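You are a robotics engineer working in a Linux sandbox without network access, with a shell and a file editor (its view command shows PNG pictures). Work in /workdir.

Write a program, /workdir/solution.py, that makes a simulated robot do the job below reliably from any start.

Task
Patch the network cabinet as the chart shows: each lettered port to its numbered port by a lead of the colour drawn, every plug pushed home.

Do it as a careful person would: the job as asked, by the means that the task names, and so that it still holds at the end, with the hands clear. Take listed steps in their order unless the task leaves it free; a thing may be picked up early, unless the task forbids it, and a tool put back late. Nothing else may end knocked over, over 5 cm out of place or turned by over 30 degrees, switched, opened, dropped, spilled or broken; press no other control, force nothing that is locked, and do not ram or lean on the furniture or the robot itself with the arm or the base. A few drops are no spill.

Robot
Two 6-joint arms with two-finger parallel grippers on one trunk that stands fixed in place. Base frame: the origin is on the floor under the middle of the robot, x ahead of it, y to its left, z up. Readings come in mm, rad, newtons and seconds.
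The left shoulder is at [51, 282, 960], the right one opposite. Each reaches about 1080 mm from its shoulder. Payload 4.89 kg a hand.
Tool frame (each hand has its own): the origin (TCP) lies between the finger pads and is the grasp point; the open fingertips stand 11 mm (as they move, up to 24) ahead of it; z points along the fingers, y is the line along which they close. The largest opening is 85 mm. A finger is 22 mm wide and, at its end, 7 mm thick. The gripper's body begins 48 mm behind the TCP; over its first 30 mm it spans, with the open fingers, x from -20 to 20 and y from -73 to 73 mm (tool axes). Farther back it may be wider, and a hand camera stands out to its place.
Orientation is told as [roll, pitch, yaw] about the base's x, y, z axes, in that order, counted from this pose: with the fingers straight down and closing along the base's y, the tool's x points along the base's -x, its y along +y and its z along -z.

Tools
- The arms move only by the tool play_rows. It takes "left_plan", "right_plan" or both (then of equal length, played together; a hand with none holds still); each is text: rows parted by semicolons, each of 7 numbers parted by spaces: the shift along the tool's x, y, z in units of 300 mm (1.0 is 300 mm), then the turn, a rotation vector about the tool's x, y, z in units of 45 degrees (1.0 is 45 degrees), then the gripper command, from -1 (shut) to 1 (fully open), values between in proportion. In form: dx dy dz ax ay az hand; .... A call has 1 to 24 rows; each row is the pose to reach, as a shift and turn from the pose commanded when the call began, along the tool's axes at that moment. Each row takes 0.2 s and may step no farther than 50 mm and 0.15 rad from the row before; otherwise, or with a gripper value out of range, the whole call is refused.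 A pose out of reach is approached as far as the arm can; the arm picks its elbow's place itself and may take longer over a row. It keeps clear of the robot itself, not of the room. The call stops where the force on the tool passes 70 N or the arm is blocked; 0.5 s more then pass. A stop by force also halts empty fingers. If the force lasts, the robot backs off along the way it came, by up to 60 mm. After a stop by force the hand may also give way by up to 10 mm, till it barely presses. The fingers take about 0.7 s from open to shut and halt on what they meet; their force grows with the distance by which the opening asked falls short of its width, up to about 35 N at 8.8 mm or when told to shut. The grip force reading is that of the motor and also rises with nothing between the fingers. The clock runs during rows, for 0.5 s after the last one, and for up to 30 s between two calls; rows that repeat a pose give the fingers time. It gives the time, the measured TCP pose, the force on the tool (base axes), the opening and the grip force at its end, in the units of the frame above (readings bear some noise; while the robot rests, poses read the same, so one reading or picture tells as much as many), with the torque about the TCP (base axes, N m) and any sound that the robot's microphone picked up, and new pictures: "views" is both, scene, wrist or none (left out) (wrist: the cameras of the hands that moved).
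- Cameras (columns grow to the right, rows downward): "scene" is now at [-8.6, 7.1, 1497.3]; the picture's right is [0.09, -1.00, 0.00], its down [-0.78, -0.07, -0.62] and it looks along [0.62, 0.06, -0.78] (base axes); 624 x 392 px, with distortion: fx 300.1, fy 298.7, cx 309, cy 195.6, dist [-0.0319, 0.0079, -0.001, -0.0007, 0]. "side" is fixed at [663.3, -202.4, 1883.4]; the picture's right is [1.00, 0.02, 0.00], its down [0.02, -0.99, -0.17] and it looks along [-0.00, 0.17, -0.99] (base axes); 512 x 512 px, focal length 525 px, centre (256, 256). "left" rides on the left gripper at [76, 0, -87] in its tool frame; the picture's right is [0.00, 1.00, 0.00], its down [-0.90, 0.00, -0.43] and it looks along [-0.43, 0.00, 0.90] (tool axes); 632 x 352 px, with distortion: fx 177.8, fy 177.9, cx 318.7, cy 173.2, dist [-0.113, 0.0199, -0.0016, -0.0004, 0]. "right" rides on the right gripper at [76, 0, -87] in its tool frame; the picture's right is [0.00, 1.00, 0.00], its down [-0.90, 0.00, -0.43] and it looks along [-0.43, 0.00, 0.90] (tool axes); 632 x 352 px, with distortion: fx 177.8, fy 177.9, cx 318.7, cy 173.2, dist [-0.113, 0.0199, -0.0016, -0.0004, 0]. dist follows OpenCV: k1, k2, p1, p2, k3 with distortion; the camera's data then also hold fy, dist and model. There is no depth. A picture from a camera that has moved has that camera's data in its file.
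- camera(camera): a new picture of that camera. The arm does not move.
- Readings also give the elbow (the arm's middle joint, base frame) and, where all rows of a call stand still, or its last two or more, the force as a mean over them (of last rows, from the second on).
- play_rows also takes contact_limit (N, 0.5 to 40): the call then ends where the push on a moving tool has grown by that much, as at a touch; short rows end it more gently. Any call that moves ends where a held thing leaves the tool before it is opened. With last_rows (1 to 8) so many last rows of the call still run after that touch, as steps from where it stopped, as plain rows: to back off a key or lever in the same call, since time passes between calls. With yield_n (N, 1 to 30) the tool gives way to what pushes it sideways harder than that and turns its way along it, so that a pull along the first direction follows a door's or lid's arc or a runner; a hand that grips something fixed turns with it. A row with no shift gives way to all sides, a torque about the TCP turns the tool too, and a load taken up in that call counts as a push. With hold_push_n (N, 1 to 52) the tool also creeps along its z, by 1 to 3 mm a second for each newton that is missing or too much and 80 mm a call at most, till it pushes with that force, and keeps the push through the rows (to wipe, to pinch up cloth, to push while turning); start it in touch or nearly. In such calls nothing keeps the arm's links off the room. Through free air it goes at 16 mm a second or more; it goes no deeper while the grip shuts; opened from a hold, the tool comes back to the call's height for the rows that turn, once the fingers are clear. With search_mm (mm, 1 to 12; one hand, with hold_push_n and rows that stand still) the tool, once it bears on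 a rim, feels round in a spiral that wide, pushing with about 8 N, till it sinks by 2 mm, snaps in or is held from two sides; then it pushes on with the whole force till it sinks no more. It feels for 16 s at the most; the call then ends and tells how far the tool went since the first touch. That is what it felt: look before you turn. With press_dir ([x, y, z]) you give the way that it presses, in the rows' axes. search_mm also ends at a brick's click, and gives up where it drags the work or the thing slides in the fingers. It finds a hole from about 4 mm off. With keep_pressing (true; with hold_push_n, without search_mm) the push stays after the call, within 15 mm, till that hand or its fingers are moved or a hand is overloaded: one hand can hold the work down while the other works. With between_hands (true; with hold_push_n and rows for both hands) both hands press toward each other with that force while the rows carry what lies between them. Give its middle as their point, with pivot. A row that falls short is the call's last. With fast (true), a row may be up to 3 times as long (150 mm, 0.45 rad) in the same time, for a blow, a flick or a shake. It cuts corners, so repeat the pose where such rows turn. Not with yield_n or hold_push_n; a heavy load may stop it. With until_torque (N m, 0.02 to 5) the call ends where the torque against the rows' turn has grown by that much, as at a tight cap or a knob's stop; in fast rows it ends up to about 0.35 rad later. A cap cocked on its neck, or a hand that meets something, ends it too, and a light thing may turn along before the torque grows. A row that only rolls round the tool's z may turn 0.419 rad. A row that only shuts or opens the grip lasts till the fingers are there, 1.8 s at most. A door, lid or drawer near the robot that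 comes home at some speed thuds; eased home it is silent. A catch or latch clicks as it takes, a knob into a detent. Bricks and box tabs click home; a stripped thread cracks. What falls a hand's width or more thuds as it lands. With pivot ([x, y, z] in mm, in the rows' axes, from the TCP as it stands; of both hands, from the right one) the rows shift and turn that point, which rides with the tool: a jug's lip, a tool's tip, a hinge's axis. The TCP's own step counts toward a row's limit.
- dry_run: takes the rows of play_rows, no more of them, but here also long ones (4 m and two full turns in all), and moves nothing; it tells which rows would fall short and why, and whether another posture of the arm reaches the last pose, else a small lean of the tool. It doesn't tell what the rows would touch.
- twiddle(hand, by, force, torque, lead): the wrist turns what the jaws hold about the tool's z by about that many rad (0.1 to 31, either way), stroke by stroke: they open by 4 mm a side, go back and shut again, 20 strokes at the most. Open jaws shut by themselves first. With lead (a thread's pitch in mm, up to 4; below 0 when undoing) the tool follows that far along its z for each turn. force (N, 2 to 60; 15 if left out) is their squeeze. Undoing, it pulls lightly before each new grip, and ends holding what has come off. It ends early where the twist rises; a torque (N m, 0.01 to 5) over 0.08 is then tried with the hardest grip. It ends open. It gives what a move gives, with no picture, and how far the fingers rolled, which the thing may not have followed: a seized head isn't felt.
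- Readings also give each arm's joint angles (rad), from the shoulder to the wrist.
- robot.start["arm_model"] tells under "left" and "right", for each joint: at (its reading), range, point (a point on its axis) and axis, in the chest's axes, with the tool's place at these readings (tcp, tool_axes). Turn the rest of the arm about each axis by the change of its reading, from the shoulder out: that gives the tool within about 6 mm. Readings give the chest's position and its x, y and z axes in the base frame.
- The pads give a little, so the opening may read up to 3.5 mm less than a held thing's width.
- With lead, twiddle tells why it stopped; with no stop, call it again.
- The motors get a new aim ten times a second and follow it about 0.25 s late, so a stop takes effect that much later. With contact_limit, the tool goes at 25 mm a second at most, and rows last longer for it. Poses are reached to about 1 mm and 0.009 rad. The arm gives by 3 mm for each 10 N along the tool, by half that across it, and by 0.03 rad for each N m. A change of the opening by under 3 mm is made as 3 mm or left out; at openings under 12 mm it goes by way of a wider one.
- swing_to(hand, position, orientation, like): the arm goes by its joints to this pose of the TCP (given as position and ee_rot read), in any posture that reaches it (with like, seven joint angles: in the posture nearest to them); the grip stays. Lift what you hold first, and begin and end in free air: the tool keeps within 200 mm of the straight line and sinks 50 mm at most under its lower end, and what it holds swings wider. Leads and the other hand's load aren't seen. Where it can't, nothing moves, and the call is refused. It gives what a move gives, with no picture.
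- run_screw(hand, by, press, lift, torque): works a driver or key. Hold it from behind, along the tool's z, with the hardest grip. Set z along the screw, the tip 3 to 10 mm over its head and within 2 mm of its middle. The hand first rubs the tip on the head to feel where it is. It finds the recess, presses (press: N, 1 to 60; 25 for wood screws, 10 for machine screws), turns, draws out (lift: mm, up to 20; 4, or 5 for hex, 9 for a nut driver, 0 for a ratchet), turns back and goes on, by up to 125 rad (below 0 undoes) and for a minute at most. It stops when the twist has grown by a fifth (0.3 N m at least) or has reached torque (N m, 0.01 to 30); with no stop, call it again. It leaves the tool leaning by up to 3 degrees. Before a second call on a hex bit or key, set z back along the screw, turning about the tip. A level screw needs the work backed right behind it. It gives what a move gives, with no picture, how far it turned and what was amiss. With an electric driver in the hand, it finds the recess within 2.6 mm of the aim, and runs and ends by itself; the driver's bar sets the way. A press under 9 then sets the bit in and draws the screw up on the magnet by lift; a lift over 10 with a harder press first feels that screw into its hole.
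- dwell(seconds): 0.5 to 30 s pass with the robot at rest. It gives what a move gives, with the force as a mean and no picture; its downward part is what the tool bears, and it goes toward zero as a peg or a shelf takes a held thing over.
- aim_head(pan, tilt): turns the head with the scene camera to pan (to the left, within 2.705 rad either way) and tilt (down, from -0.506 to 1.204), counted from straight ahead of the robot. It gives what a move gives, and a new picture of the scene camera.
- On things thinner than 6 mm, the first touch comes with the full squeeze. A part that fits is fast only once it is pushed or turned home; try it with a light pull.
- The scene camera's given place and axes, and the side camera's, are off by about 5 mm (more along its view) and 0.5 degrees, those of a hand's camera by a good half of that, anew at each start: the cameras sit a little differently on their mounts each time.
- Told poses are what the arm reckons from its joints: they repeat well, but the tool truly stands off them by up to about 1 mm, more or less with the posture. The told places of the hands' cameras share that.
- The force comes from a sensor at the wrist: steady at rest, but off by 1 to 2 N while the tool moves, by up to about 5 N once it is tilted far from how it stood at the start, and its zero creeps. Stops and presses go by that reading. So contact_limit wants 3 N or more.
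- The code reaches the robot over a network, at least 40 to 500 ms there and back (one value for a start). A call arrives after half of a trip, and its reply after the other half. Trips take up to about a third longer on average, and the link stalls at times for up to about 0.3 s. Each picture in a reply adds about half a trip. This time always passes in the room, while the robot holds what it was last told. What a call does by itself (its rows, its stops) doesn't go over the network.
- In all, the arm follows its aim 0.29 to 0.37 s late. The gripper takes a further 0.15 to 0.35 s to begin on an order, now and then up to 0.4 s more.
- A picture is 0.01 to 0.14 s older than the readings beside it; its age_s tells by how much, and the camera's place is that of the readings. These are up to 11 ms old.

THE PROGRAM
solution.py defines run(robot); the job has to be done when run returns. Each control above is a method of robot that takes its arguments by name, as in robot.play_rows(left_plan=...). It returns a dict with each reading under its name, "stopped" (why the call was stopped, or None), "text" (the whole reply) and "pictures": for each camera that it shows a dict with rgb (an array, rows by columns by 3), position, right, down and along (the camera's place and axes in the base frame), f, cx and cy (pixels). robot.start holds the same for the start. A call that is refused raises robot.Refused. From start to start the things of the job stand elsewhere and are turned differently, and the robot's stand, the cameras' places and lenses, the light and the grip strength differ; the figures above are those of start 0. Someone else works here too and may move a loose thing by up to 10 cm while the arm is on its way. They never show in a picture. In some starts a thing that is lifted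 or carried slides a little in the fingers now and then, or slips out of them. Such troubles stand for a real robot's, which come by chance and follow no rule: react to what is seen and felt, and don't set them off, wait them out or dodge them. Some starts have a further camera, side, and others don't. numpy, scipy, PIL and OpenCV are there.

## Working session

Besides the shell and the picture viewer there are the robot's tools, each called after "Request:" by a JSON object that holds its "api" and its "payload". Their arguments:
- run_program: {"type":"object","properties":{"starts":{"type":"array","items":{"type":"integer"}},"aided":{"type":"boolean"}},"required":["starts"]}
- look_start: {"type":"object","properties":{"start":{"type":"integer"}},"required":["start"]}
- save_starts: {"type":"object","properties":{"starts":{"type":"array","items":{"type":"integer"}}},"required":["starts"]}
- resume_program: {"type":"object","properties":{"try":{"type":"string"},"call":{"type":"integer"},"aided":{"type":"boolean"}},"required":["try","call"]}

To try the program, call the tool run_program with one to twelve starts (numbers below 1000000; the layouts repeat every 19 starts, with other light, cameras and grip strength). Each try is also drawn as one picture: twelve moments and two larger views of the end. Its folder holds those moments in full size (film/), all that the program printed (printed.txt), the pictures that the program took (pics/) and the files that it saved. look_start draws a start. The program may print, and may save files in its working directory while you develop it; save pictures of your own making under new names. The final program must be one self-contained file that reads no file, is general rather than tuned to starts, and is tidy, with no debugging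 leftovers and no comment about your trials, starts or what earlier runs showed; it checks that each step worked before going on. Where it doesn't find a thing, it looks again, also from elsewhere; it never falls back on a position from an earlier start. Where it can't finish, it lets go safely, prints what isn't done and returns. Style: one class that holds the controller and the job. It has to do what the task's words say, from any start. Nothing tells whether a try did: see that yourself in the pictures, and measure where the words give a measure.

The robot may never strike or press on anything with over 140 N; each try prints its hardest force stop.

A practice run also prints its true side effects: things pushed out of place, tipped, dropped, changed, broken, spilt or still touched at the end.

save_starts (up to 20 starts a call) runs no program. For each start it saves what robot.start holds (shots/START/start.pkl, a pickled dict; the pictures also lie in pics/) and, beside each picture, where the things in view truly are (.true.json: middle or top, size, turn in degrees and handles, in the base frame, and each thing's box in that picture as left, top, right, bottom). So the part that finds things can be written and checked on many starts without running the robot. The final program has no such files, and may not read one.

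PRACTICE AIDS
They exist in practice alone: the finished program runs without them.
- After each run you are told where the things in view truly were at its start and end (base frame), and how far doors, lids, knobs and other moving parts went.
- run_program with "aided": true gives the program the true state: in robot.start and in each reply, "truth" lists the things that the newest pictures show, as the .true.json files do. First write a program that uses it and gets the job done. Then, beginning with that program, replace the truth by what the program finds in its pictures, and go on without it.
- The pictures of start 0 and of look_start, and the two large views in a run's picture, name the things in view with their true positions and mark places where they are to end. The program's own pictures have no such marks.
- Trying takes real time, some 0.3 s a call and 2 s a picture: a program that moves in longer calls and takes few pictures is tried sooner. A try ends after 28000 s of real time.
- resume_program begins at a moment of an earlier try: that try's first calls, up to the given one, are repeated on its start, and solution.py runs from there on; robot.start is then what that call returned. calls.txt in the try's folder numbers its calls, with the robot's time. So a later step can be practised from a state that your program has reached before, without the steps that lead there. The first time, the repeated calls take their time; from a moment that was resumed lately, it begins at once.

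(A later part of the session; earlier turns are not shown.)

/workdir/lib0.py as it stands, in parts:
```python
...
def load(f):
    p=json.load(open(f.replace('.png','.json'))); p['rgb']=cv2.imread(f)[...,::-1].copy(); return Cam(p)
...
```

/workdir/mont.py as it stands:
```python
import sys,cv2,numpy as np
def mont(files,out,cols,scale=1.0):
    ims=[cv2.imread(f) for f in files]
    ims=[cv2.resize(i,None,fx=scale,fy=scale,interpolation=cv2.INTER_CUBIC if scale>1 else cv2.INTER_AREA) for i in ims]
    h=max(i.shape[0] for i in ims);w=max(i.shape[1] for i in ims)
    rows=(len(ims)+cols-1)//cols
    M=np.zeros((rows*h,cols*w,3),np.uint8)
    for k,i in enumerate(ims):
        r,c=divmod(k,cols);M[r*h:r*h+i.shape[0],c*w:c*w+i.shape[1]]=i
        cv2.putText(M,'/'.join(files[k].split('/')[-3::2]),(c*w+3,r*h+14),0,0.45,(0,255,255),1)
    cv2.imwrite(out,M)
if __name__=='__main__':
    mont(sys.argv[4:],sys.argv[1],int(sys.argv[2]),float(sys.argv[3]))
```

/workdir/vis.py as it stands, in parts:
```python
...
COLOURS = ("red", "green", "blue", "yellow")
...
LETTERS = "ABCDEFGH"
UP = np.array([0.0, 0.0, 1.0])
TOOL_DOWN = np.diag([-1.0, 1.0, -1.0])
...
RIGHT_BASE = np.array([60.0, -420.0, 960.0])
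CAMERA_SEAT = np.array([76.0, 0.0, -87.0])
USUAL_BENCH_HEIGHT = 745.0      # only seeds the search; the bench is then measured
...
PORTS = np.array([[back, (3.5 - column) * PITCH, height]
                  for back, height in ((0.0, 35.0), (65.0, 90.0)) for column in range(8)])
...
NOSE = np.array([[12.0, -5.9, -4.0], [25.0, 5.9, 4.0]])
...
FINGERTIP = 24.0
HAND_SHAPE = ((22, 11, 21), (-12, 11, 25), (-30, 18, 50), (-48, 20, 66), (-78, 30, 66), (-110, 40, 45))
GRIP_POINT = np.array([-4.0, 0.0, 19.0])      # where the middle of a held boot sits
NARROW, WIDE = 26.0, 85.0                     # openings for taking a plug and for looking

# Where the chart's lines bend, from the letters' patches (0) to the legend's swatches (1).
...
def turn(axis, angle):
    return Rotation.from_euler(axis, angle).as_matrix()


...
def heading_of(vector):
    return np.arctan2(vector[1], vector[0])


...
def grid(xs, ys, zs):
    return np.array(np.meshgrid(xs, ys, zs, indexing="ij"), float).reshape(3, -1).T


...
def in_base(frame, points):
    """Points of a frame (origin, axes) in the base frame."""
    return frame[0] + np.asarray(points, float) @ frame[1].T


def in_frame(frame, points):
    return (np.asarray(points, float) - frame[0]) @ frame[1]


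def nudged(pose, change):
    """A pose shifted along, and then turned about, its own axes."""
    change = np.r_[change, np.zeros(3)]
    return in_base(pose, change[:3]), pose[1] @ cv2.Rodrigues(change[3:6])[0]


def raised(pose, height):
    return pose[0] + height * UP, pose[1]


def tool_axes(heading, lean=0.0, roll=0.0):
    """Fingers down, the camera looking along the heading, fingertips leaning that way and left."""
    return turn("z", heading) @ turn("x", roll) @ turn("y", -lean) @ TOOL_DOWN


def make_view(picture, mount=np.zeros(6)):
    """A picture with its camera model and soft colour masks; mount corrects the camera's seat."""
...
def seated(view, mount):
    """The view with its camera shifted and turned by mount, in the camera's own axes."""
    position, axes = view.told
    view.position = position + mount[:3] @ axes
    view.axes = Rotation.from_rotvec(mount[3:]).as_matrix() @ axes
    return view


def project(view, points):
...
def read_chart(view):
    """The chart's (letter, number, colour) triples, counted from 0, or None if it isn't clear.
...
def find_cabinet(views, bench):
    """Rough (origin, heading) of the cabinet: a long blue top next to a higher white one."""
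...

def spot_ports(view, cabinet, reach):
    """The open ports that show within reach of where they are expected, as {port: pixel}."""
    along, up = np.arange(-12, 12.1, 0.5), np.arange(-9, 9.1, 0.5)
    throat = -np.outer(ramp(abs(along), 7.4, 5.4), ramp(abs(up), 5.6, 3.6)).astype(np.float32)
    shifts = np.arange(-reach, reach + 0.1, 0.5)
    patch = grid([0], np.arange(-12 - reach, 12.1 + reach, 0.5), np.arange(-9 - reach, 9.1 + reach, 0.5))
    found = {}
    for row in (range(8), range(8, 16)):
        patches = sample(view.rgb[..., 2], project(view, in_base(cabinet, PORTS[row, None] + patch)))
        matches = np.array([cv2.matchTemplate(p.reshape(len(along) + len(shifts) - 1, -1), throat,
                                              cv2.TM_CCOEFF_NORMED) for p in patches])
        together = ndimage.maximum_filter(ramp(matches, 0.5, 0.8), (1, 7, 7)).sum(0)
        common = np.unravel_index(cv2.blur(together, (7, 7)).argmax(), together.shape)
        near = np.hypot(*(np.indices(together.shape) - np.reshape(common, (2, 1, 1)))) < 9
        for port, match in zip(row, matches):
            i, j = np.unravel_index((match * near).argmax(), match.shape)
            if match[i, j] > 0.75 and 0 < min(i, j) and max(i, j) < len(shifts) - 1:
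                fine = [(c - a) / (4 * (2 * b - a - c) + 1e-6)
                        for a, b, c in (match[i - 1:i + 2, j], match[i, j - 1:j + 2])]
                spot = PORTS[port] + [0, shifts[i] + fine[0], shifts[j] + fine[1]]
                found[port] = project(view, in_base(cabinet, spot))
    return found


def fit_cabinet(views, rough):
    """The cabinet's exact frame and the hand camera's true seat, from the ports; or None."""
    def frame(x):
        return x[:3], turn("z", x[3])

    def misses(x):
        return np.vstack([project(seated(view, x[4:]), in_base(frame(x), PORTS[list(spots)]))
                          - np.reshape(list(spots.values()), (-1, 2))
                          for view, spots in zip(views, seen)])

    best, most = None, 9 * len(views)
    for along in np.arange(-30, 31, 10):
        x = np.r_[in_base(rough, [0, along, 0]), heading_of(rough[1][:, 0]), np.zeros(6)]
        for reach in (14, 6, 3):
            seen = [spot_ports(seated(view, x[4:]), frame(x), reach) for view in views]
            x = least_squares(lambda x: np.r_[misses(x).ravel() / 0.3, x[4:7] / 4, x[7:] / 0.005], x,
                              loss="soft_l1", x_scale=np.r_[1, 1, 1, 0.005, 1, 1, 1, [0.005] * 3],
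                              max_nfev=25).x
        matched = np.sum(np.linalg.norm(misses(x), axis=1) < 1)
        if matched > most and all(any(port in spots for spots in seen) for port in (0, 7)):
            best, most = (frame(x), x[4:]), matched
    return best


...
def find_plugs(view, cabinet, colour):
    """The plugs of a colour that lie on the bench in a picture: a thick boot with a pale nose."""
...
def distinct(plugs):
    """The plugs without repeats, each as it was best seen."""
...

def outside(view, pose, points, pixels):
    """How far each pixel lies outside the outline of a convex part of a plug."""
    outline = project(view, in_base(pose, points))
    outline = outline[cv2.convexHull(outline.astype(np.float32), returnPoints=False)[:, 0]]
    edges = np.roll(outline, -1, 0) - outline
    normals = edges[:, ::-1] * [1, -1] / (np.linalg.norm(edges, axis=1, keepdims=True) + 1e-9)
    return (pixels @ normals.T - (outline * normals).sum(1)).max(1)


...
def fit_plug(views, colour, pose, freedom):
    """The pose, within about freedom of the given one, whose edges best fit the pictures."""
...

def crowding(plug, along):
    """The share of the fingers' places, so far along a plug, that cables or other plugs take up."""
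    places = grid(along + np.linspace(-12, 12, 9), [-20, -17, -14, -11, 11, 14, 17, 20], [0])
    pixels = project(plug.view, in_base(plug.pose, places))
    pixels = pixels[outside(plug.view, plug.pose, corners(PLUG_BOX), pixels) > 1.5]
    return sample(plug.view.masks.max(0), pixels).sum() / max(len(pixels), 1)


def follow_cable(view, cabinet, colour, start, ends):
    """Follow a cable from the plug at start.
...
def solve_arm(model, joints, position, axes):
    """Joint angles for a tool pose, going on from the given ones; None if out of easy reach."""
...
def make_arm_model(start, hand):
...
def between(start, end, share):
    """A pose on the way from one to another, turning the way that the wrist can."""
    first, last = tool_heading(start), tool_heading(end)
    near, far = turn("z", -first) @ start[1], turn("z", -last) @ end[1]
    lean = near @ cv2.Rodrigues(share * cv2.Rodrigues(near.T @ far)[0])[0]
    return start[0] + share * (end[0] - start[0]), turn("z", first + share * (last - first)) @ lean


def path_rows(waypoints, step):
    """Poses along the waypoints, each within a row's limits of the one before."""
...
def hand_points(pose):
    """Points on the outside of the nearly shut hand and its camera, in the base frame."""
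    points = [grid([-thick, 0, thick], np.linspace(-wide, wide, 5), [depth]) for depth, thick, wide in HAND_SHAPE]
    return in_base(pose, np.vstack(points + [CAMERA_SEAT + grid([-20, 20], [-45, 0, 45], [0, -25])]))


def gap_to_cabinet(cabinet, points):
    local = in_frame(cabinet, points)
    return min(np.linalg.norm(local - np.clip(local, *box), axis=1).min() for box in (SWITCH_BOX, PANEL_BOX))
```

```bash
cd /workdir && python3 mont.py /tmp/m.png 3 0.85 $(for s in 20 21 24 26 28 29 30 31 32 33 34 22; do ls runs/006_start$s/pics/*scene.png | sed -n 2p; done)
```

```text
(no output)
```

View /tmp/m.png

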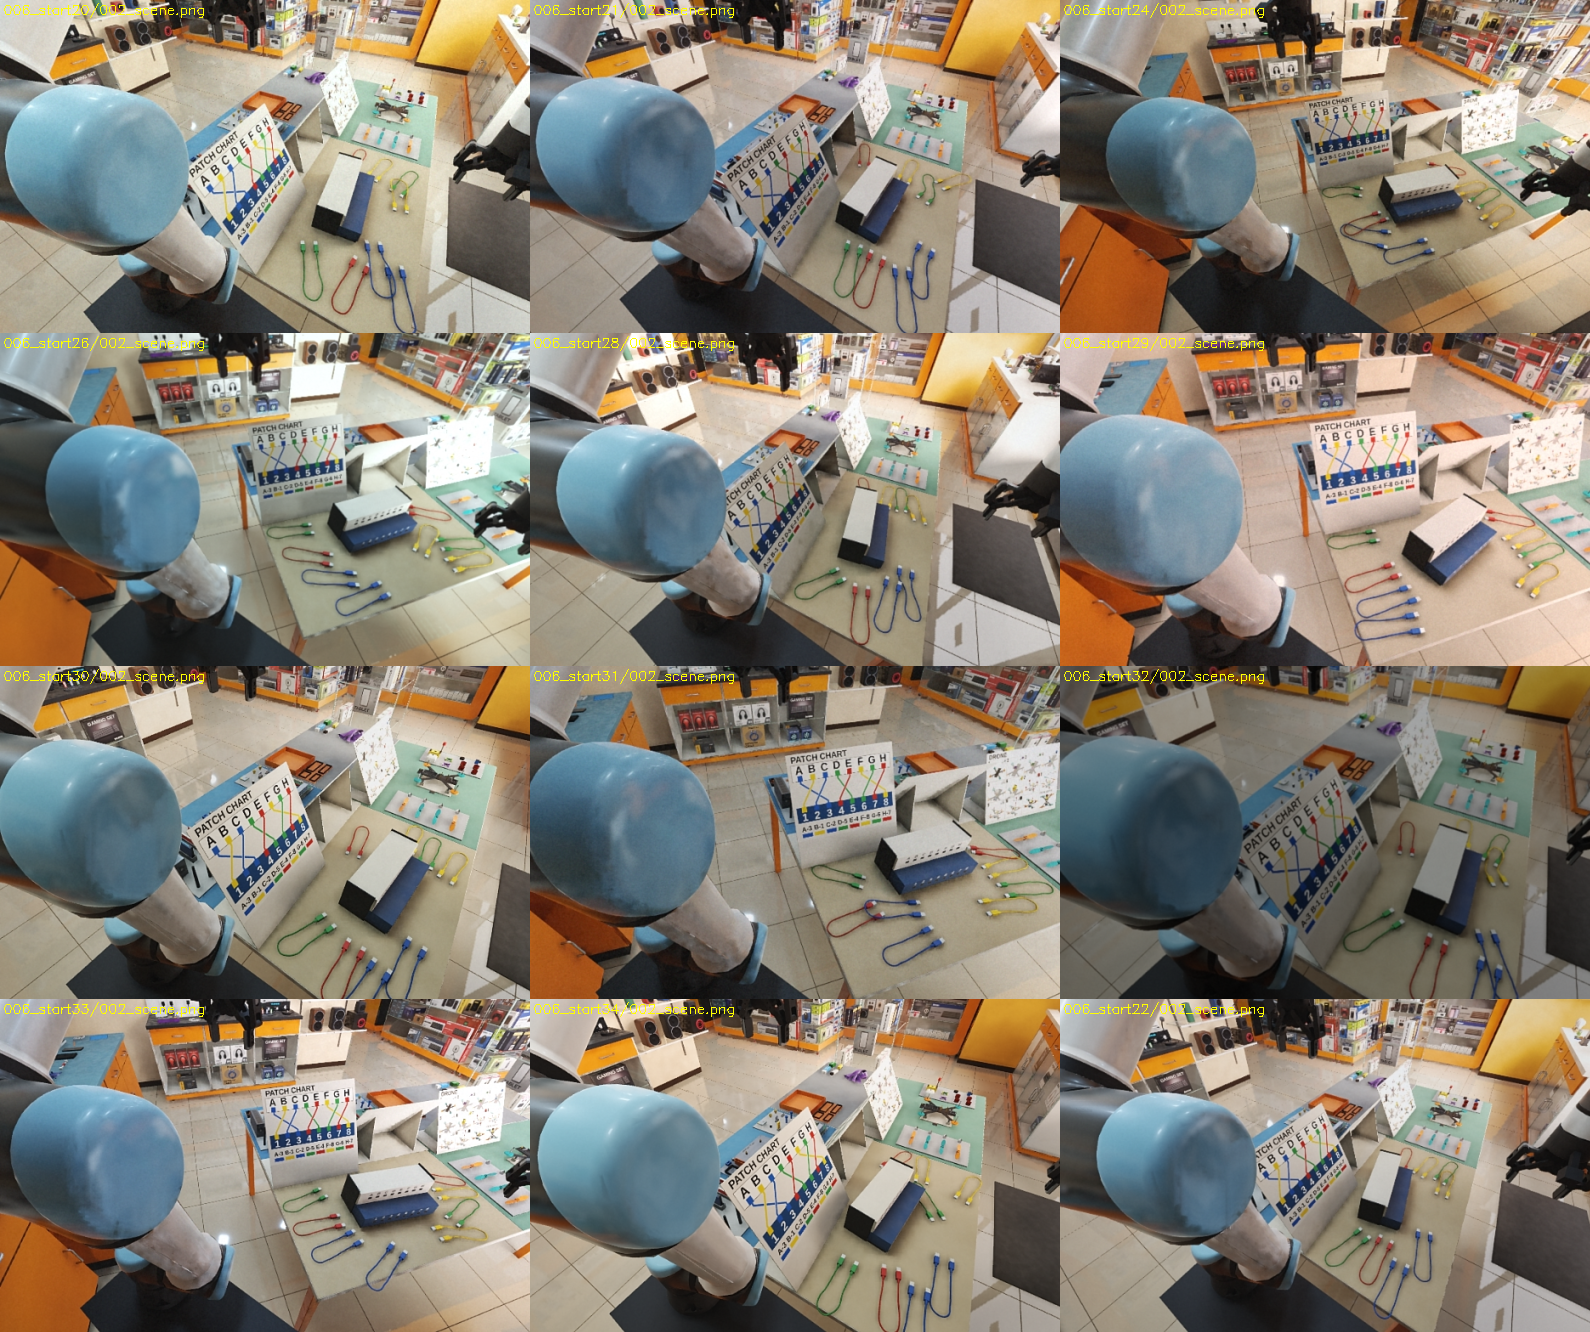

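```bash
cd /workdir && python3 - <<'E'
import re
p='src/p0_head.py'; s=open(p).read()
s=s.replace("HAND_SHAPE = ((22, 11, 21), (-12, 11, 25), (-30, 18, 50), (-48, 20, 66), (-78, 30, 66), (-110, 40, 45))",
"HAND_SHAPE = ((22, 11, 21), (5, 11, 23), (-12, 11, 30), (-30, 15, 44), (-48, 20, 53), (-80, 24, 69),\n              (-100, 38, 50), (-140, 45, 45))")
s=s.replace("""NARROW, WIDE = 26.0, 85.0                     # openings for taking a plug and for looking
""","""SNUG, NARROW, WIDE = 20.0, 26.0, 85.0         # openings: among cables, round a plug, for looking

# The ports are filled from 1 to 8, so the bench is free of loops toward the cabinet's -y.
FREE_SIDE = -1.0
CARRY_HEIGHT = 420.0            # a lead that is held this high hangs clear of everything
HOME_DEPTH = 13.5               # how deep a plug's tip goes into a port
SURVEY_SPOTS = ((-90, 270), (120, 270), (-100, 0), (-90, -230), (130, -210))
FURTHER_SPOTS = ((220, -130), (200, 100), (20, 380), (-200, 150), (-200, -130), (20, -350))
""")
open(p,'w').write(s)
p='src/p4_ports.py'; s=open(p).read()
s=s.replace('''def spot_ports(view, cabinet, reach):
    """The open ports that show within reach of where they are expected, as {port: pixel}."""''','''
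def spot_ports(view, cabinet, ports, reach):
    """Those of the open ports that show within reach of their places, as {port: pixel}."""''')
s=s.replace('''    for row in (range(8), range(8, 16)):
        patches''','''    for row in filter(None, ([port for port in ports if port // 8 == tier] for tier in (0, 1))):
        patches''')
i=s.index('def fit_cabinet')
s=s[:i]+'''def port_misses(view, cabinet, spots):
    return project(view, in_base(cabinet, PORTS[list(spots)])) - np.reshape(list(spots.values()), (-1, 2))


def fit_cabinet(views, rough, ports, mount):
    """The cabinet's exact frame and the hand camera's true seat, from the open ports; or None."""
    def frame(x):
        return x[:3], turn("z", x[3])

    def misses(x):
        return np.vstack([port_misses(seated(view, x[4:]), frame(x), spots) for view, spots in zip(views, seen)])

    def residuals(x):
        return np.r_[misses(x).ravel() / 0.3, (x[4:] - mount) / np.repeat([4, 0.005], 3),
                     (x[2] - rough[0][2]) / 10, (x[3] - heading) / 0.1]

    heading = heading_of(rough[1][:, 0])
    best, most = None, 0.5 * len(ports) * len(views)
    for along in (0, -10, 10, -20, 20, -30, 30):
        x = np.r_[in_base(rough, [0, along, 0]), heading, mount]
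        for reach in (14, 6, 3):
            seen = [spot_ports(seated(view, x[4:]), frame(x), ports, reach) for view in views]
            x = least_squares(residuals, x, loss="soft_l1", max_nfev=25,
                              x_scale=np.r_[1, 1, 1, 0.005, 1, 1, 1, [0.005] * 3]).x
        matched = np.sum(np.linalg.norm(misses(x), axis=1) < 1)
        ends_seen = all(any(port in spots for spots in seen) for port in {0, 7} & set(ports))
        if matched > most and ends_seen:
            best, most = (frame(x), x[4:]), matched
    return best


def track_cabinet(view, cabinet, ports):
    """The cabinet's frame after a small slide on the bench, and how many open ports agree with it."""
    def slid(x):
        return nudged(cabinet, [x[0], x[1], 0, 0, 0, x[2] / 150])

    spots = spot_ports(view, cabinet, ports, 12)
    fit = least_squares(lambda x: np.r_[port_misses(view, slid(x), spots).ravel() / 0.5, x / [4, 4, 2]],
                        np.zeros(3), loss="soft_l1")
    return slid(fit.x), np.sum(np.linalg.norm(port_misses(view, slid(fit.x), spots), axis=1) < 1.5)

'''
open(p,'w').write(s)
p='src/p5_plugs.py'; s=open(p).read()
s=s.replace('''def outside(view''','''def same_plug(one, other, within=10.0):
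    return (one.colour == other.colour and np.linalg.norm(one.pose[0] - other.pose[0]) < within
            and one.pose[1][:, 0] @ other.pose[1][:, 0] > 0.85)


def outside(view''')
open(p,'w').write(s)
E
cat > src/p9_job.py <<'E'

# ---------------------------------------------------------------- the controller and the job

class Patcher:
    def __init__(self, robot):
        self.robot = robot
        self.reading = robot.start
        self.arm = make_arm_model(robot.start, "right")
        self.aim = {hand: self.pose(hand) for hand in ("left", "right")}
        self.opening = {"left": WIDE, "right": WIDE}
        self.mount = np.zeros(6)
        self.cabinet = None
        self.held = None        # the held plug's frame in the tool's
        self.loose = []         # the plugs that were last seen on the bench
        self.missed = []        # the places where a grip came to nothing
        self.filled = {}        # port: colour of the plug that is home in it

    # ------------------------------------------------------------ moving and sensing

    def pose(self, hand="right"):
        angles = self.reading[hand + "_ee_rot"]
        return np.array(self.reading[hand + "_position"], float), turn("xyz", angles) @ TOOL_DOWN

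    def force(self):
        return np.array(self.reading["right_force"], float) @ self.cabinet[1]

    def play(self, poses, hand="right", pressing=False, **options):
        """Play one call's rows and keep track of the commanded pose; False if it was stopped."""
        position, axes = self.aim[hand]
        rows = [[*(p - position) @ axes / 300, *Rotation.from_matrix(axes.T @ a).as_rotvec() / (np.pi / 4),
                 self.opening[hand] / 42.5 - 1] for p, a in poses]
        plan = ";".join(" ".join(f"{value:.5f}" for value in row) for row in rows)
        self.reading = self.robot.play_rows(**{hand + "_plan": plan}, **options)
        measured, asked = self.pose(hand), poses[-1]
        if self.reading["stopped"] or np.linalg.norm(measured[0] - asked[0]) > 20:
            log('  !! stop', self.reading["stopped"], 'off', measured[0] - asked[0], self.reading["right_force"])  # DEV
            self.aim[hand] = measured
        else:
            self.aim[hand] = asked if pressing else between(asked, measured, 0.4)
        return not self.reading["stopped"]

    def move(self, *waypoints, step=48.0, hand="right", **options):
        poses = path_rows([self.aim[hand], *waypoints], step)
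        return all(self.play(poses[first:first + 24], hand, **options) for first in range(0, len(poses), 24))

    def set_opening(self, width):
        self.opening["right"] = width
        self.play([self.aim["right"]])

    def look(self):
        return make_view(self.robot.camera(camera="right")["pictures"]["right"], self.mount)

    def reaches(self, *poses):
        return all(solve_arm(self.arm, self.arm.at, *pose) is not None for pose in poses)

    def lifted(self, pose, height):
        """The pose at a height over the bench, drawn toward the shoulder as far as reach demands."""
        position, axes = raised(pose, max(self.cabinet[0][2] + height - pose[0][2], 0))
        inward = (RIGHT_BASE - position) * [1, 1, 0] / np.linalg.norm((RIGHT_BASE - position)[:2])
        options = [(position + distance * inward, axes) for distance in range(0, 200, 20)]
        return next(filter(self.reaches, options), options[0])

    def travel(self, target):
        """Go to a pose, by way of a safe height unless the straight way is clear of the cabinet."""
        start = self.aim["right"]
        straight = np.vstack([hand_points(pose) for pose in path_rows([start, target], 20)])
        if gap_to_cabinet(self.cabinet, straight) > 15 and straight[:, 2].min() > self.cabinet[0][2] + 130:
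            return self.move(target)
        return self.move(self.lifted(start, 190), self.lifted(target, 190), target)

    def look_at(self, spot, heading=None, distance=300.0):
        """A picture of a spot of the bench, in the cabinet's frame, from as steeply as the arm allows."""
        point = in_base(self.cabinet, [*spot[:2], 0])
        for lean in np.arange(0, 0.9, 0.1):
            axes = tool_axes(heading_of(point - RIGHT_BASE) if heading is None else heading, lean)
            pose = point - axes @ (CAMERA_SEAT + distance * np.array([-0.14, 0, 1])), axes
            if self.reaches(pose) and pose[0][2] > self.cabinet[0][2] + 150:
                self.opening["right"] = WIDE
                self.travel(pose)
                break
        return self.look()

    # ------------------------------------------------------------ the chart and the cabinet

    def learn_chart(self):
        """Park the left arm out of the way, and read the chart till two pictures agree."""
        readings = [read_chart(make_view(self.robot.start["pictures"]["scene"]))]
        position, axes = self.pose("left")
        self.move((np.r_[position[:2], 1250], axes), hand="left")
        for park in ([340, 430, 1380], [420, 420, 1350], [280, 520, 1380]):
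            self.move((np.array(park, float), axes), hand="left")
            for pan, tilt in ((0.6, 0.75), (0.45, 0.6), (0.8, 0.65), (0.2, 0.8), (-0.4, 0.7)):
                chart = read_chart(make_view(self.robot.aim_head(pan=pan, tilt=tilt)["pictures"]["scene"]))
                log('chart', park, pan, chart is not None, readings[0] is not None)  # DEV
                if chart and chart in readings:
                    return chart
                readings.append(chart)
        return next(filter(None, readings), None)

    def open_ports(self):
        return [port for port in range(len(PORTS)) if port not in self.filled]

    def measure_cabinet(self):
        """Refine the cabinet's rough frame from four pictures of its open ports."""
        views, heading = [], heading_of(self.cabinet[1][:, 0])
        along = np.mean(PORTS[self.open_ports(), 1]) + 100 * FREE_SIDE * len(self.filled) / len(PORTS)
        self.opening["right"] = WIDE
        for camera, skew, lean in (([-150, 0, 190], 0, 0.1), ([-170, -70, 135], 0.5, 0.55),
                                   ([-170, 0, 125], 0, 0.6), ([-170, 70, 135], -0.5, 0.55)):
            axes = tool_axes(heading + skew, lean)
            pose = in_base(self.cabinet, np.add(camera, [0, along, 0])) - axes @ CAMERA_SEAT, axes
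            self.move(pose) if views else self.travel(pose)
            views.append(self.look())
        fit = fit_cabinet(views, self.cabinet, self.open_ports(), self.mount)
        if fit:
            self.cabinet, self.mount = fit
            log('cabinet', self.cabinet[0], heading_of(self.cabinet[1][:, 0]), self.mount); dump('cab.pkl', fit)  # DEV
        return bool(fit)

    def locate_cabinet(self, views):
        """Find the cabinet in the given pictures, else in new ones from the head, and measure it."""
        bench = self.cabinet[0][2] if self.cabinet else USUAL_BENCH_HEIGHT
        for pan, tilt in ((0.1, 0.85), (0.4, 0.8), (-0.3, 0.8), (0.0, 0.6), (0.0, 1.0)):
            rough = views and find_cabinet(views, bench)
            if rough:
                self.cabinet = rough[0], turn("z", rough[1])
                if self.measure_cabinet():
                    return True
                self.withdraw()
            views = [make_view(self.robot.aim_head(pan=pan, tilt=tilt)["pictures"]["scene"])]
        return False

    def follow_cabinet(self, view):
        """Bring the cabinet's frame up to date; False if its open ports aren't where they should be."""
        ports = self.open_ports()
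        frame, agreeing = track_cabinet(view, self.cabinet, ports)
        slide = np.abs(in_frame(self.cabinet, in_base(frame, PORTS[ports])) - PORTS[ports]).max(0)
        log('  track', agreeing, 'of', len(ports), in_frame(self.cabinet, frame[0]), round(heading_of(self.cabinet[1].T @ frame[1][:, 0]), 3))  # DEV
        if agreeing >= max(0.3 * len(ports), 1) and (slide[0] > 2.5 or slide[1] > 1.0):
            self.cabinet = frame
        return agreeing >= 0.3 * len(ports) - 1

    def withdraw(self):
        """Take the right hand up and out of the head's view of the bench."""
        self.opening["right"] = WIDE
        self.travel((np.array([480.0, -380.0, self.cabinet[0][2] + 400]), tool_axes(0.3)))

    # ------------------------------------------------------------ finding plugs

    def local(self, plug):
        return in_frame(self.cabinet, plug.pose[0])

    def seated_plug(self, port):
        return in_base(self.cabinet, PORTS[port] + [HOME_DEPTH - NOSE[1, 0], 0, 0]), self.cabinet[1]

    def plugs_in(self, view, colour):
        """The loose plugs of a colour in a picture, leaving out those that are home in a port."""
        home = [project(view, self.seated_plug(port)[0]) for port in self.filled if self.filled[port] == colour]
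        return [plug for plug in find_plugs(view, self.cabinet, colour)
                if all(np.linalg.norm(project(view, plug.pose[0]) - pixel) > 8 for pixel in home)]

    def survey(self, spots):
        """Note the loose plugs; only what lies at the same place in two pictures counts."""
        views = [self.look_at(spot) for spot in spots]
        seen = [plug for view in views for colour in range(len(COLOURS)) for plug in self.plugs_in(view, colour)]
        self.loose = distinct([plug for plug in seen
                               if any(other.view is not plug.view and same_plug(plug, other) for other in seen)])
        log('survey', len(self.loose), [(p.colour, *self.local(p)[:2].round().astype(int).tolist()) for p in self.loose])  # DEV

    def misses_near(self, plug):
        return sum(np.linalg.norm(plug.pose[0] - place) < 20 for place in self.missed)

    def landing(self, port):
        """Where the other plug of a lead comes to lie when the first goes into a lower port."""
        return np.array([-70.0, PORTS[port, 1] + 140 * FREE_SIDE, 0.0])

    def choose_plug(self, colour, port):
        """The best plug to begin a lead with, preferring the lead that lies most in the way."""
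        def remoteness(plug):
            return np.linalg.norm(self.local(plug) - self.landing(port)) / 200 + 2 * self.misses_near(plug)

        def cost(plug):
            pose, direct = self.grasp(plug)
            log('  cand', self.local(plug)[:2], round(plug.score, 2), 'side', plug.side, 'direct', pose is not None, direct, 'crowd', round(crowding(plug), 2))  # DEV
            return (remoteness(plug) + 8 * crowding(plug) + 4 * (1 - plug.score) + 20 * (pose is None)
                    + 3 * (plug.side != FREE_SIDE) + 2 * (not direct))

        surveys = [SURVEY_SPOTS, SURVEY_SPOTS + FURTHER_SPOTS]
        while True:
            known = [plug for plug in self.loose if plug.colour == colour]
            if not known:
                if not surveys:
                    return None
                self.survey(surveys.pop(0))
                continue
            first = min(known, key=remoteness)
            view = self.look_at(in_frame(self.cabinet, in_base(first.pose, [-70, 0, 0])))
            found = [plug for plug in self.plugs_in(view, colour) if np.linalg.norm(plug.pose[0] - first.pose[0]) < 130]
            self.loose = found + [plug for plug in self.loose
                                  if plug.colour != colour or np.linalg.norm(plug.pose[0] - first.pose[0]) > 120]
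            for plug in found:
                plug.side = follow_cable(view, self.cabinet, colour, plug.pose, [])[2]
            if found:
                return min(found, key=cost)

    def find_mate(self, colour, port):
        """The loose plug at the other end of the lead that is home in a lower port."""
        landing, heading = self.landing(port), heading_of(self.cabinet[1][:, 0])
        twins = [plug for plug in self.loose if plug.colour == colour]
        for shift in ((-30, 50), (-30, -60), (-110, 0), (20, 160), (60, -30), (-100, 200)):
            view = self.look_at(landing[:2] + shift, heading, 270.0)
            self.follow_cabinet(view)  # DEV
            plugs = [plug for plug in self.plugs_in(view, colour)
                     if np.linalg.norm(self.local(plug) - PORTS[port]) < 380]
            arrivals = follow_cable(view, self.cabinet, colour, self.seated_plug(port), [p.pose for p in plugs])[0]
            costs = [min(-arrival, 30) + np.linalg.norm(self.local(plug) - landing) / 10 + 20 * (1 - plug.score)
                     + 40 * any(same_plug(plug, twin) for twin in twins) for plug, arrival in zip(plugs, arrivals)]
            log('  mates', [(self.local(p)[:2].round(), round(heading_of(self.cabinet[1].T @ p.pose[1][:, 0]), 2), round(p.score, 2), round(a, 1), round(c)) for p, a, c in zip(plugs, arrivals, costs)])  # DEV
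            if plugs and min(costs) < 48:
                return plugs[np.argmin(costs)]
        return None

    # ------------------------------------------------------------ handling plugs

    def grasp(self, plug):
        """The best tool pose to grip a plug in, or None, and whether it can go into a port so."""
        heading, pitch = heading_of(plug.pose[1][:, 0]), np.arcsin(plug.pose[1][2, 0])
        ways = grid([0, -0.2, 0.2], np.arange(-0.6, 0.8, 0.075), np.arange(-0.5, 0.51, 0.1))
        relative = ways[:, 1] - pitch
        direct = (ways[:, 0] == 0) & (abs(ways[:, 2]) < 0.11) & (relative > -0.03) & (relative < 0.4)
        for i in np.argsort(3 * abs(ways[:, 0]) + abs(relative - 0.15) + 2 * abs(ways[:, 2]) - direct):
            skew, lean, roll = ways[i]
            axes = tool_axes(heading + skew, lean, roll)
            sag = 11 * abs(np.sin(lean)) + 14 * abs(np.sin(roll))
            tips = in_base(plug.pose, [GRIP_POINT[0], 0, 0]) - axes[:, 2] * (sag - 5.3) / -axes[2, 2]
            pose = tips - FINGERTIP * axes[:, 2], axes
            above = nudged(pose, [0, 0, -60])
            if (gap_to_cabinet(self.cabinet, np.vstack([hand_points(pose), hand_points(above)])) > 4
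                    and self.reaches(pose, above)):
                return pose, bool(direct[i])
        return None, False

    def examine(self, plug):
        """Look at a plug from beside and from over it, and return it with its exact pose; or None."""
        pose, _ = self.grasp(plug)
        if pose is None:
            return None
        above = nudged(pose, [0, 0, -60])
        sides = [nudged(above, [0, side, back]) for side in (-80, 80) for back in (-25, -70)]
        sides = [side for side in sides if gap_to_cabinet(self.cabinet, hand_points(side)) > 15 and self.reaches(side)]
        beside = min(sides, default=nudged(above, [0, 0, -60]),
                     key=lambda side: np.linalg.norm(in_frame(self.cabinet, side[0]) - self.landing(7) * [1, 1.3, 0]))
        self.opening["right"] = NARROW
        self.travel(beside)
        views = [self.look()]
        self.move(above, contact_limit=10)
        views.append(self.look())
        seen = [other for view in views for other in self.plugs_in(view, plug.colour) if same_plug(plug, other, 22)]
        if not seen:
            log('  not there')  # DEV
            return None
        close = min(seen, key=lambda other: np.linalg.norm(other.pose[0] - plug.pose[0]) - 300 * other.weight)
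        close.pose, misfit = fit_plug(views, plug.colour, close.pose, [5, 5, 3, 0.3, 0.2, 0.3])
        log('  fit', self.local(close), Rotation.from_matrix(self.cabinet[1].T @ close.pose[1]).as_euler('xyz'), round(misfit, 2), 'crowd', round(crowding(close), 2))  # DEV
        if self.local(close)[2] < 8.5 and abs(close.pose[1][2, 0]) < 0.09:
            close.pose = (np.r_[close.pose[0][:2], self.cabinet[0][2] + 6],
                          turn("z", heading_of(close.pose[1][:, 0])))
        return close

    def take(self, plug):
        """Grip a plug.  Gives whether anything is held, and whether it is held fit for a port."""
        close = self.examine(plug)
        pose, direct = self.grasp(close) if close else (None, False)
        if pose is None:
            return False, False
        self.opening["right"] = SNUG if crowding(close) > 0.02 else NARROW
        self.move(nudged(pose, [0, 0, -25]), step=20)
        self.move(pose, step=5, contact_limit=6)
        self.set_opening(0)
        tool, width = self.pose(), self.reading["right_gripper_width"]
        place, nose = in_frame(tool, close.pose[0]), close.pose[1][:, 0] @ tool[1]
        self.held = place * [1, 0, 1], turn("y", -np.arctan2(nose[2], nose[0]))
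        log('  grip', width, place, nose, direct, self.force())  # DEV
        return width > 8, direct and 13 < width < 15 and place[2] < FINGERTIP - 0.5

    def holding(self):
        return self.held is not None and self.reading["right_gripper_width"] > 8

    def let_go(self):
        """Open round the held plug and draw the fingers away from it."""
        self.held = None
        self.set_opening(24)
        self.move(nudged(self.aim["right"], [0, 0, -40]), step=15)

    def holding_at(self, place):
        """The tool pose that has the held plug's boot at a place of the cabinet's frame, facing it."""
        axes = self.cabinet[1] @ self.held[1].T
        return in_base(self.cabinet, place) - axes @ self.held[0], axes

    def port_pose(self, port, shift):
        """The tool pose that has the held plug's tip at a port's mouth, plus a shift."""
        return self.holding_at(PORTS[port] + shift - [NOSE[1, 0], 0, 0])

    def tip_offset(self, port):
        tip = in_base(self.pose(), in_base(self.held, [NOSE[1, 0], 0, 0]))
        return in_frame(self.cabinet, tip) - PORTS[port]

    def gently(self, *waypoints):
        """Move with a plug in the hand; False if its cable catches, or if it is lost."""
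        return self.move(*waypoints, step=25, contact_limit=8) and self.holding()

    def bring_lead(self, along):
        """Lift the held lead clear, and lower it in front of the cabinet with its other plug behind."""
        for _ in range(4):
            if self.gently(raised(self.aim["right"], 40), self.lifted(self.aim["right"], CARRY_HEIGHT)):
                break
            if not self.holding():
                return False
            position, axes = self.aim["right"]
            outward = (position - in_base(self.cabinet, [80, 0, 0])) * [1, 1, 0]
            self.move((position + 40 * outward / np.linalg.norm(outward) - 40 * UP, axes), step=15)
        else:
            return False
        self.move(self.holding_at([10, along, CARRY_HEIGHT]), step=30)
        snap(self)  # DEV
        return self.holding() and self.gently(*(self.holding_at([back, along, height])
                                                for back, height in ((-5, 290), (-55, 180), (-55, 60))))

    def bring_mate(self, port):
        """Lift the held plug over the loops that are there, to the front of an upper port."""
        return self.gently(raised(self.aim["right"], 50), self.lifted(self.aim["right"], 150),
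                           self.port_pose(port, [-45, 0, 55]), self.port_pose(port, [-25, 0, 10]))

    def put_down(self, along=None):
        """Lay the held plug on the bench: in front of the cabinet, or else below where it is."""
        if self.holding():
            if along is None:
                self.move(raised(self.aim["right"], -in_frame(self.cabinet, self.aim["right"][0])[2] + 28),
                          step=20, contact_limit=6)
            else:
                self.gently(self.holding_at([-80, along, 60]), self.holding_at([-80, along, 7]))
        self.let_go()

    def slide_in_hand(self, view, colour):
        """How far the held plug lies off its place across the camera's line of sight, and its tilt."""
        tool = self.pose()
        expected = in_base(tool, self.held[0]), tool[1] @ self.held[1]
        found, misfit = fit_plug([view], colour, expected, [3, 1, 3, 0.001, 0.2, 0.001])
        across = np.cross(expected[1][:, 1], expected[0] - view.position)
        log('  inhand', in_frame(expected, found[0]), 'perp', round((found[0] - expected[0]) @ across / np.linalg.norm(across), 2), 'tilt', round(found[1][:, 0] @ expected[1][:, 2], 3), round(misfit, 2))  # DEV
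        return (found[0] - expected[0]) @ across / np.linalg.norm(across), found[1][:, 0] @ expected[1][:, 2]

    def push(self, port, shift):
        """Push the held plug on in small steps, giving way sideways.  True once it snaps home."""
        shift = np.array(shift, float)
        for _ in range(30):
            self.move(self.port_pose(port, shift), step=3, pressing=True)
            force, tip = self.force() - self.rest, self.tip_offset(port)
            log('    push', shift, 'tip', tip, 'F', force, self.reading.get("heard") or '')  # DEV
            if "snap" in str(self.reading.get("heard")):
                return True
            on_rim = -force[0] > 10 and tip[0] < 3
            if on_rim or -force[0] > 34 or tip[0] > HOME_DEPTH + 6 or not self.holding():
                break
            shift += [np.interp(-force[0], [3, 12], [3.0, 1.5]), *np.clip(0.15 * force[1:], -0.5, 0.5)]
        return False

    def plug_in(self, port, colour):
        """Put the held plug, which is in front of a port, home in it."""
        if not self.gently(self.port_pose(port, [-22, 0, 0])):
            return False
        view = self.look()
        self.follow_cabinet(view)
        slide, tilt = self.slide_in_hand(view, colour)
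        self.move(self.port_pose(port, [-6, 0, 0]), step=8)
        self.rest = self.force()
        if self.push(port, [-2, 0, 0]):
            return True
        if self.holding() and self.tip_offset(port)[0] < 4:
            self.move(self.port_pose(port, [-2, 0, 0]))
            self.play([self.aim["right"]] * 2, hold_push_n=10, search_mm=5, press_dir=self.held[1][:, 0].tolist())
            self.aim["right"], tip = self.pose(), self.tip_offset(port)
            log('    search', tip, self.reading["stopped"], self.reading.get("heard"))  # DEV
            if "snap" in str(self.reading.get("heard")) or (tip[0] > 3 and self.push(port, tip)):
                return True
        self.move(self.port_pose(port, self.tip_offset(port) * [0, 1, 1] - [25, 0, 0]), step=5)
        return False

    # ------------------------------------------------------------ the job

    def seat(self, port, colour):
        """Plug the held plug in, and let go of it if it went home."""
        if not self.plug_in(port, colour):
            return False
        self.filled[port] = colour
        self.move(self.port_pose(port, self.tip_offset(port)))
        self.let_go()
        return True

    def start_lead(self, port, colour):
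        """One go at putting a lead's first plug into a lower port."""
        plug = self.choose_plug(colour, port)
        if plug is None:
            return
        gripped, fit = self.take(plug)
        self.missed.append(plug.pose[0])
        if not gripped:
            if self.held is not None:
                self.let_go()
            return
        right_side = plug.side == FREE_SIDE or not self.filled
        along = PORTS[port, 1] + FREE_SIDE * (170 if not right_side else 45 if fit else 70)
        self.loose = [other for other in self.loose if other is not plug]
        if not self.bring_lead(along):
            self.put_down()
        elif not (fit and right_side and self.gently(self.port_pose(port, [-25, 45 * FREE_SIDE, 0]))
                  and self.seat(port, colour)):
            self.put_down(along + 20 * FREE_SIDE)
            self.loose.append(SimpleNamespace(colour=colour, pose=(in_base(self.cabinet, [-80, along, 6]), self.cabinet[1])))

    def finish_lead(self, lower, upper, colour):
        """One go at putting the other plug of the lead in a lower port into an upper port."""
        plug = self.find_mate(colour, lower)
        if plug is None:
            return
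        gripped, fit = self.take(plug)
        along = PORTS[lower, 1] + 85 * FREE_SIDE
        if not gripped:
            if self.held is not None:
                self.let_go()
        elif not (fit and self.bring_mate(upper) and self.seat(upper, colour)):
            if self.holding():
                self.gently(self.lifted(self.aim["right"], 130), self.holding_at([-80, along, 110]))
            self.put_down(along)

    def patch(self, letter, number, colour):
        for _ in range(5):
            if number not in self.filled:
                log('LOWER', number, COLOURS[colour], self.reading["t"])  # DEV
                self.start_lead(number, colour)
        for _ in range(5):
            if number in self.filled and 8 + letter not in self.filled:
                log('UPPER', 8 + letter, self.reading["t"])  # DEV
                self.finish_lead(number, 8 + letter, colour)
        return 8 + letter in self.filled

    def work(self):
        chart = self.learn_chart()
        if not chart:
            print("Not done: the chart could not be read.")
            return
        pictures = self.robot.start["pictures"]
        if not self.locate_cabinet([make_view(pictures[name]) for name in ("scene", "right", "left")]):
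            print("Not done: the cabinet could not be found.")
            return
        self.robot.aim_head(pan=0.0, tilt=0.85)  # DEV
        for letter, number, colour in sorted(chart, key=lambda link: link[1]):
            if not self.patch(letter, number, colour):
                print(f"Not done: {LETTERS[letter]} to {number + 1} ({COLOURS[colour]}).")
                break  # DEV
        self.look_at([-60, 0], heading_of(self.cabinet[1][:, 0]), 260)  # DEV
        self.withdraw()
        print(len(self.filled), self.reading["t"])  # DEV


def run(robot):
    Patcher(robot).work()
E
cat > dev.py <<'E'
import pickle
np.set_printoptions(precision=2,suppress=True,linewidth=250,legacy='1.25')
_L=[]
def log(*a):
    if not _L: _L.append(open('log.txt','w'))
    print(*a,file=_L[0],flush=True)
def dump(f,x): pickle.dump(x,open(f,'wb'))
def snap(j): pass
E
python3 - <<'E'
p='/workdir/src/p5_plugs.py'; s=open(p).read()
s=s.replace('''def crowding(plug, along):
    """The share of the fingers' places, so far along a plug, that cables or other plugs take up."""
    places = grid(along + np.linspace''','''def crowding(plug):
    """The share of the fingers' places beside a plug that cables or other plugs take up."""
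    places = grid(GRIP_POINT[0] + np.linspace''')
open(p,'w').write(s)
E
cat > build.sh <<'E'
#!/bin/bash
cd /workdir; cat src/p[0-8]*.py > vis.py; cat src/p*.py | grep -v '# DEV$' > final.py; cat src/p*.py dev.py > devsol.py
if [ "$1" = final ]; then cp final.py solution.py; else cp devsol.py solution.py; fi
E
./build.sh && cat > t10.py <<'E'
from devsol import *; from dl import *
import devsol,time
devsol.log=lambda *a:None
R=pickle.load(open('fit.pkl','rb'))
for s in S:
    st=pickle.load(open(f'shots/{s%19}/start.pkl','rb')); j=Patcher(SimpleNamespace(start=st)); j.cabinet,j.mount=R[s]
    P,_=survey(s); V=[make_view(P[k],j.mount) for k in (0,1,2,3,4)]; it=iter(V); j.look_at=lambda spot: next(it); t=time.time()
    j.survey(range(5)); out=[]
    for p in j.loose:
        pose,d=j.grasp(p)
        if not d: out.append((COLOURS[p.colour],j.local(p)[:2].round(),(p.pose[1].T@pose[1][:,2])[:2] if pose else None))
    print(s,np.bincount([p.colour for p in j.loose]),round(time.time()-t,1),out)
s=20;P,_=survey(s);V=[make_view(p) for p in P[6:10]]; f=fit_cabinet(V,nudged(R[s][0],[8,12,3,0,0,.03]),list(range(16)),np.zeros(6)); print(f[0][0]-R[s][0][0],f[1]-R[s][1])
E
python3 t10.py
```

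```text
20 [4 4 2 2] 3.4 [('yellow', array([ -23., -204.]), array([-0.15, -0.  ])), ('yellow', array([  19., -218.]), array([-0.3, -0. ])), ('red', array([  76., -215.]), array([-0.15, -0.29])), ('red', array([ 119., -223.]), array([-0.15, -0.47]))]
21 [3 4 2 4] 2.2 [('red', array([ 194., -221.]), array([-0.3 , -0.28]))]
22 [4 4 3 2] 3.6 [('red', array([  29., -216.]), array([-0.3 , -0.19])), ('yellow', array([ -20., -215.]), array([-0.3, -0. ])), ('yellow', array([ -63., -198.]), array([-0.15, -0.  ])), ('red', array([  73., -218.]), array([-0.15, -0.47])), ('green', array([-114., -209.]), array([-0.15, -0.  ]))]
24 [4 4 4 4] 2.8 [('red', array([ 243., -190.]), array([ 0.37, -0.27])), ('red', array([ 283., -211.]), array([ 0.22, -0.47]))]
26 [4 4 4 4] 1.2 [('red', array([ 117., -255.]), array([ 0.15, -0.29]))]
28 [4 4 4 4] 7.0 [('red', array([  77., -238.]), array([-0.41, -0.2 ])), ('red', array([ 119., -228.]), None), ('yellow', array([  31., -216.]), array([-0.22, -0.19])), ('yellow', array([ -13., -210.]), array([-0.22, -0.  ])), ('green', array([ -45., -208.]), array([-0.15, -0.  ])), ('green', array([ -89., -217.]), array([-0.15, -0.  ]))]
29 [4 3 3 4] 1.1 [('red', array([  85., -294.]), array([ 0.15, -0.29]))]
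30 [2 4 3 4] 0.9 [('yellow', array([ 116., -240.]), array([-0.07, -0.  ]))]
31 [3 4 4 4] 1.3 [('red', array([  72., -255.]), array([ 0.15, -0.2 ])), ('red', array([ 100., -259.]), array([ 0.15, -0.29])), ('blue', array([-35., 128.]), array([0.15, 0.29]))]
32 [3 4 3 4] 1.1 [('yellow', array([  43., -230.]), array([-0.07, -0.  ])), ('yellow', array([  87., -226.]), array([-0.15, -0.  ])), ('red', array([259., -90.]), array([-0.07, -0.  ]))]
33 [2 4 4 4] 0.8 []
34 [3 4 2 4] 2.9 [('yellow', array([  58., -252.]), array([-0.15, -0.  ])), ('yellow', array([  17., -264.]), array([-0.15, -0.  ])), ('red', array([ 156., -227.]), array([-0.15, -0.2 ])), ('red', array([ 197., -237.]), array([-0.15, -0.39]))]
[-1.01 -0.18  0.83] [ 1.07  0.46 -0.44  0.    0.   -0.  ]
```

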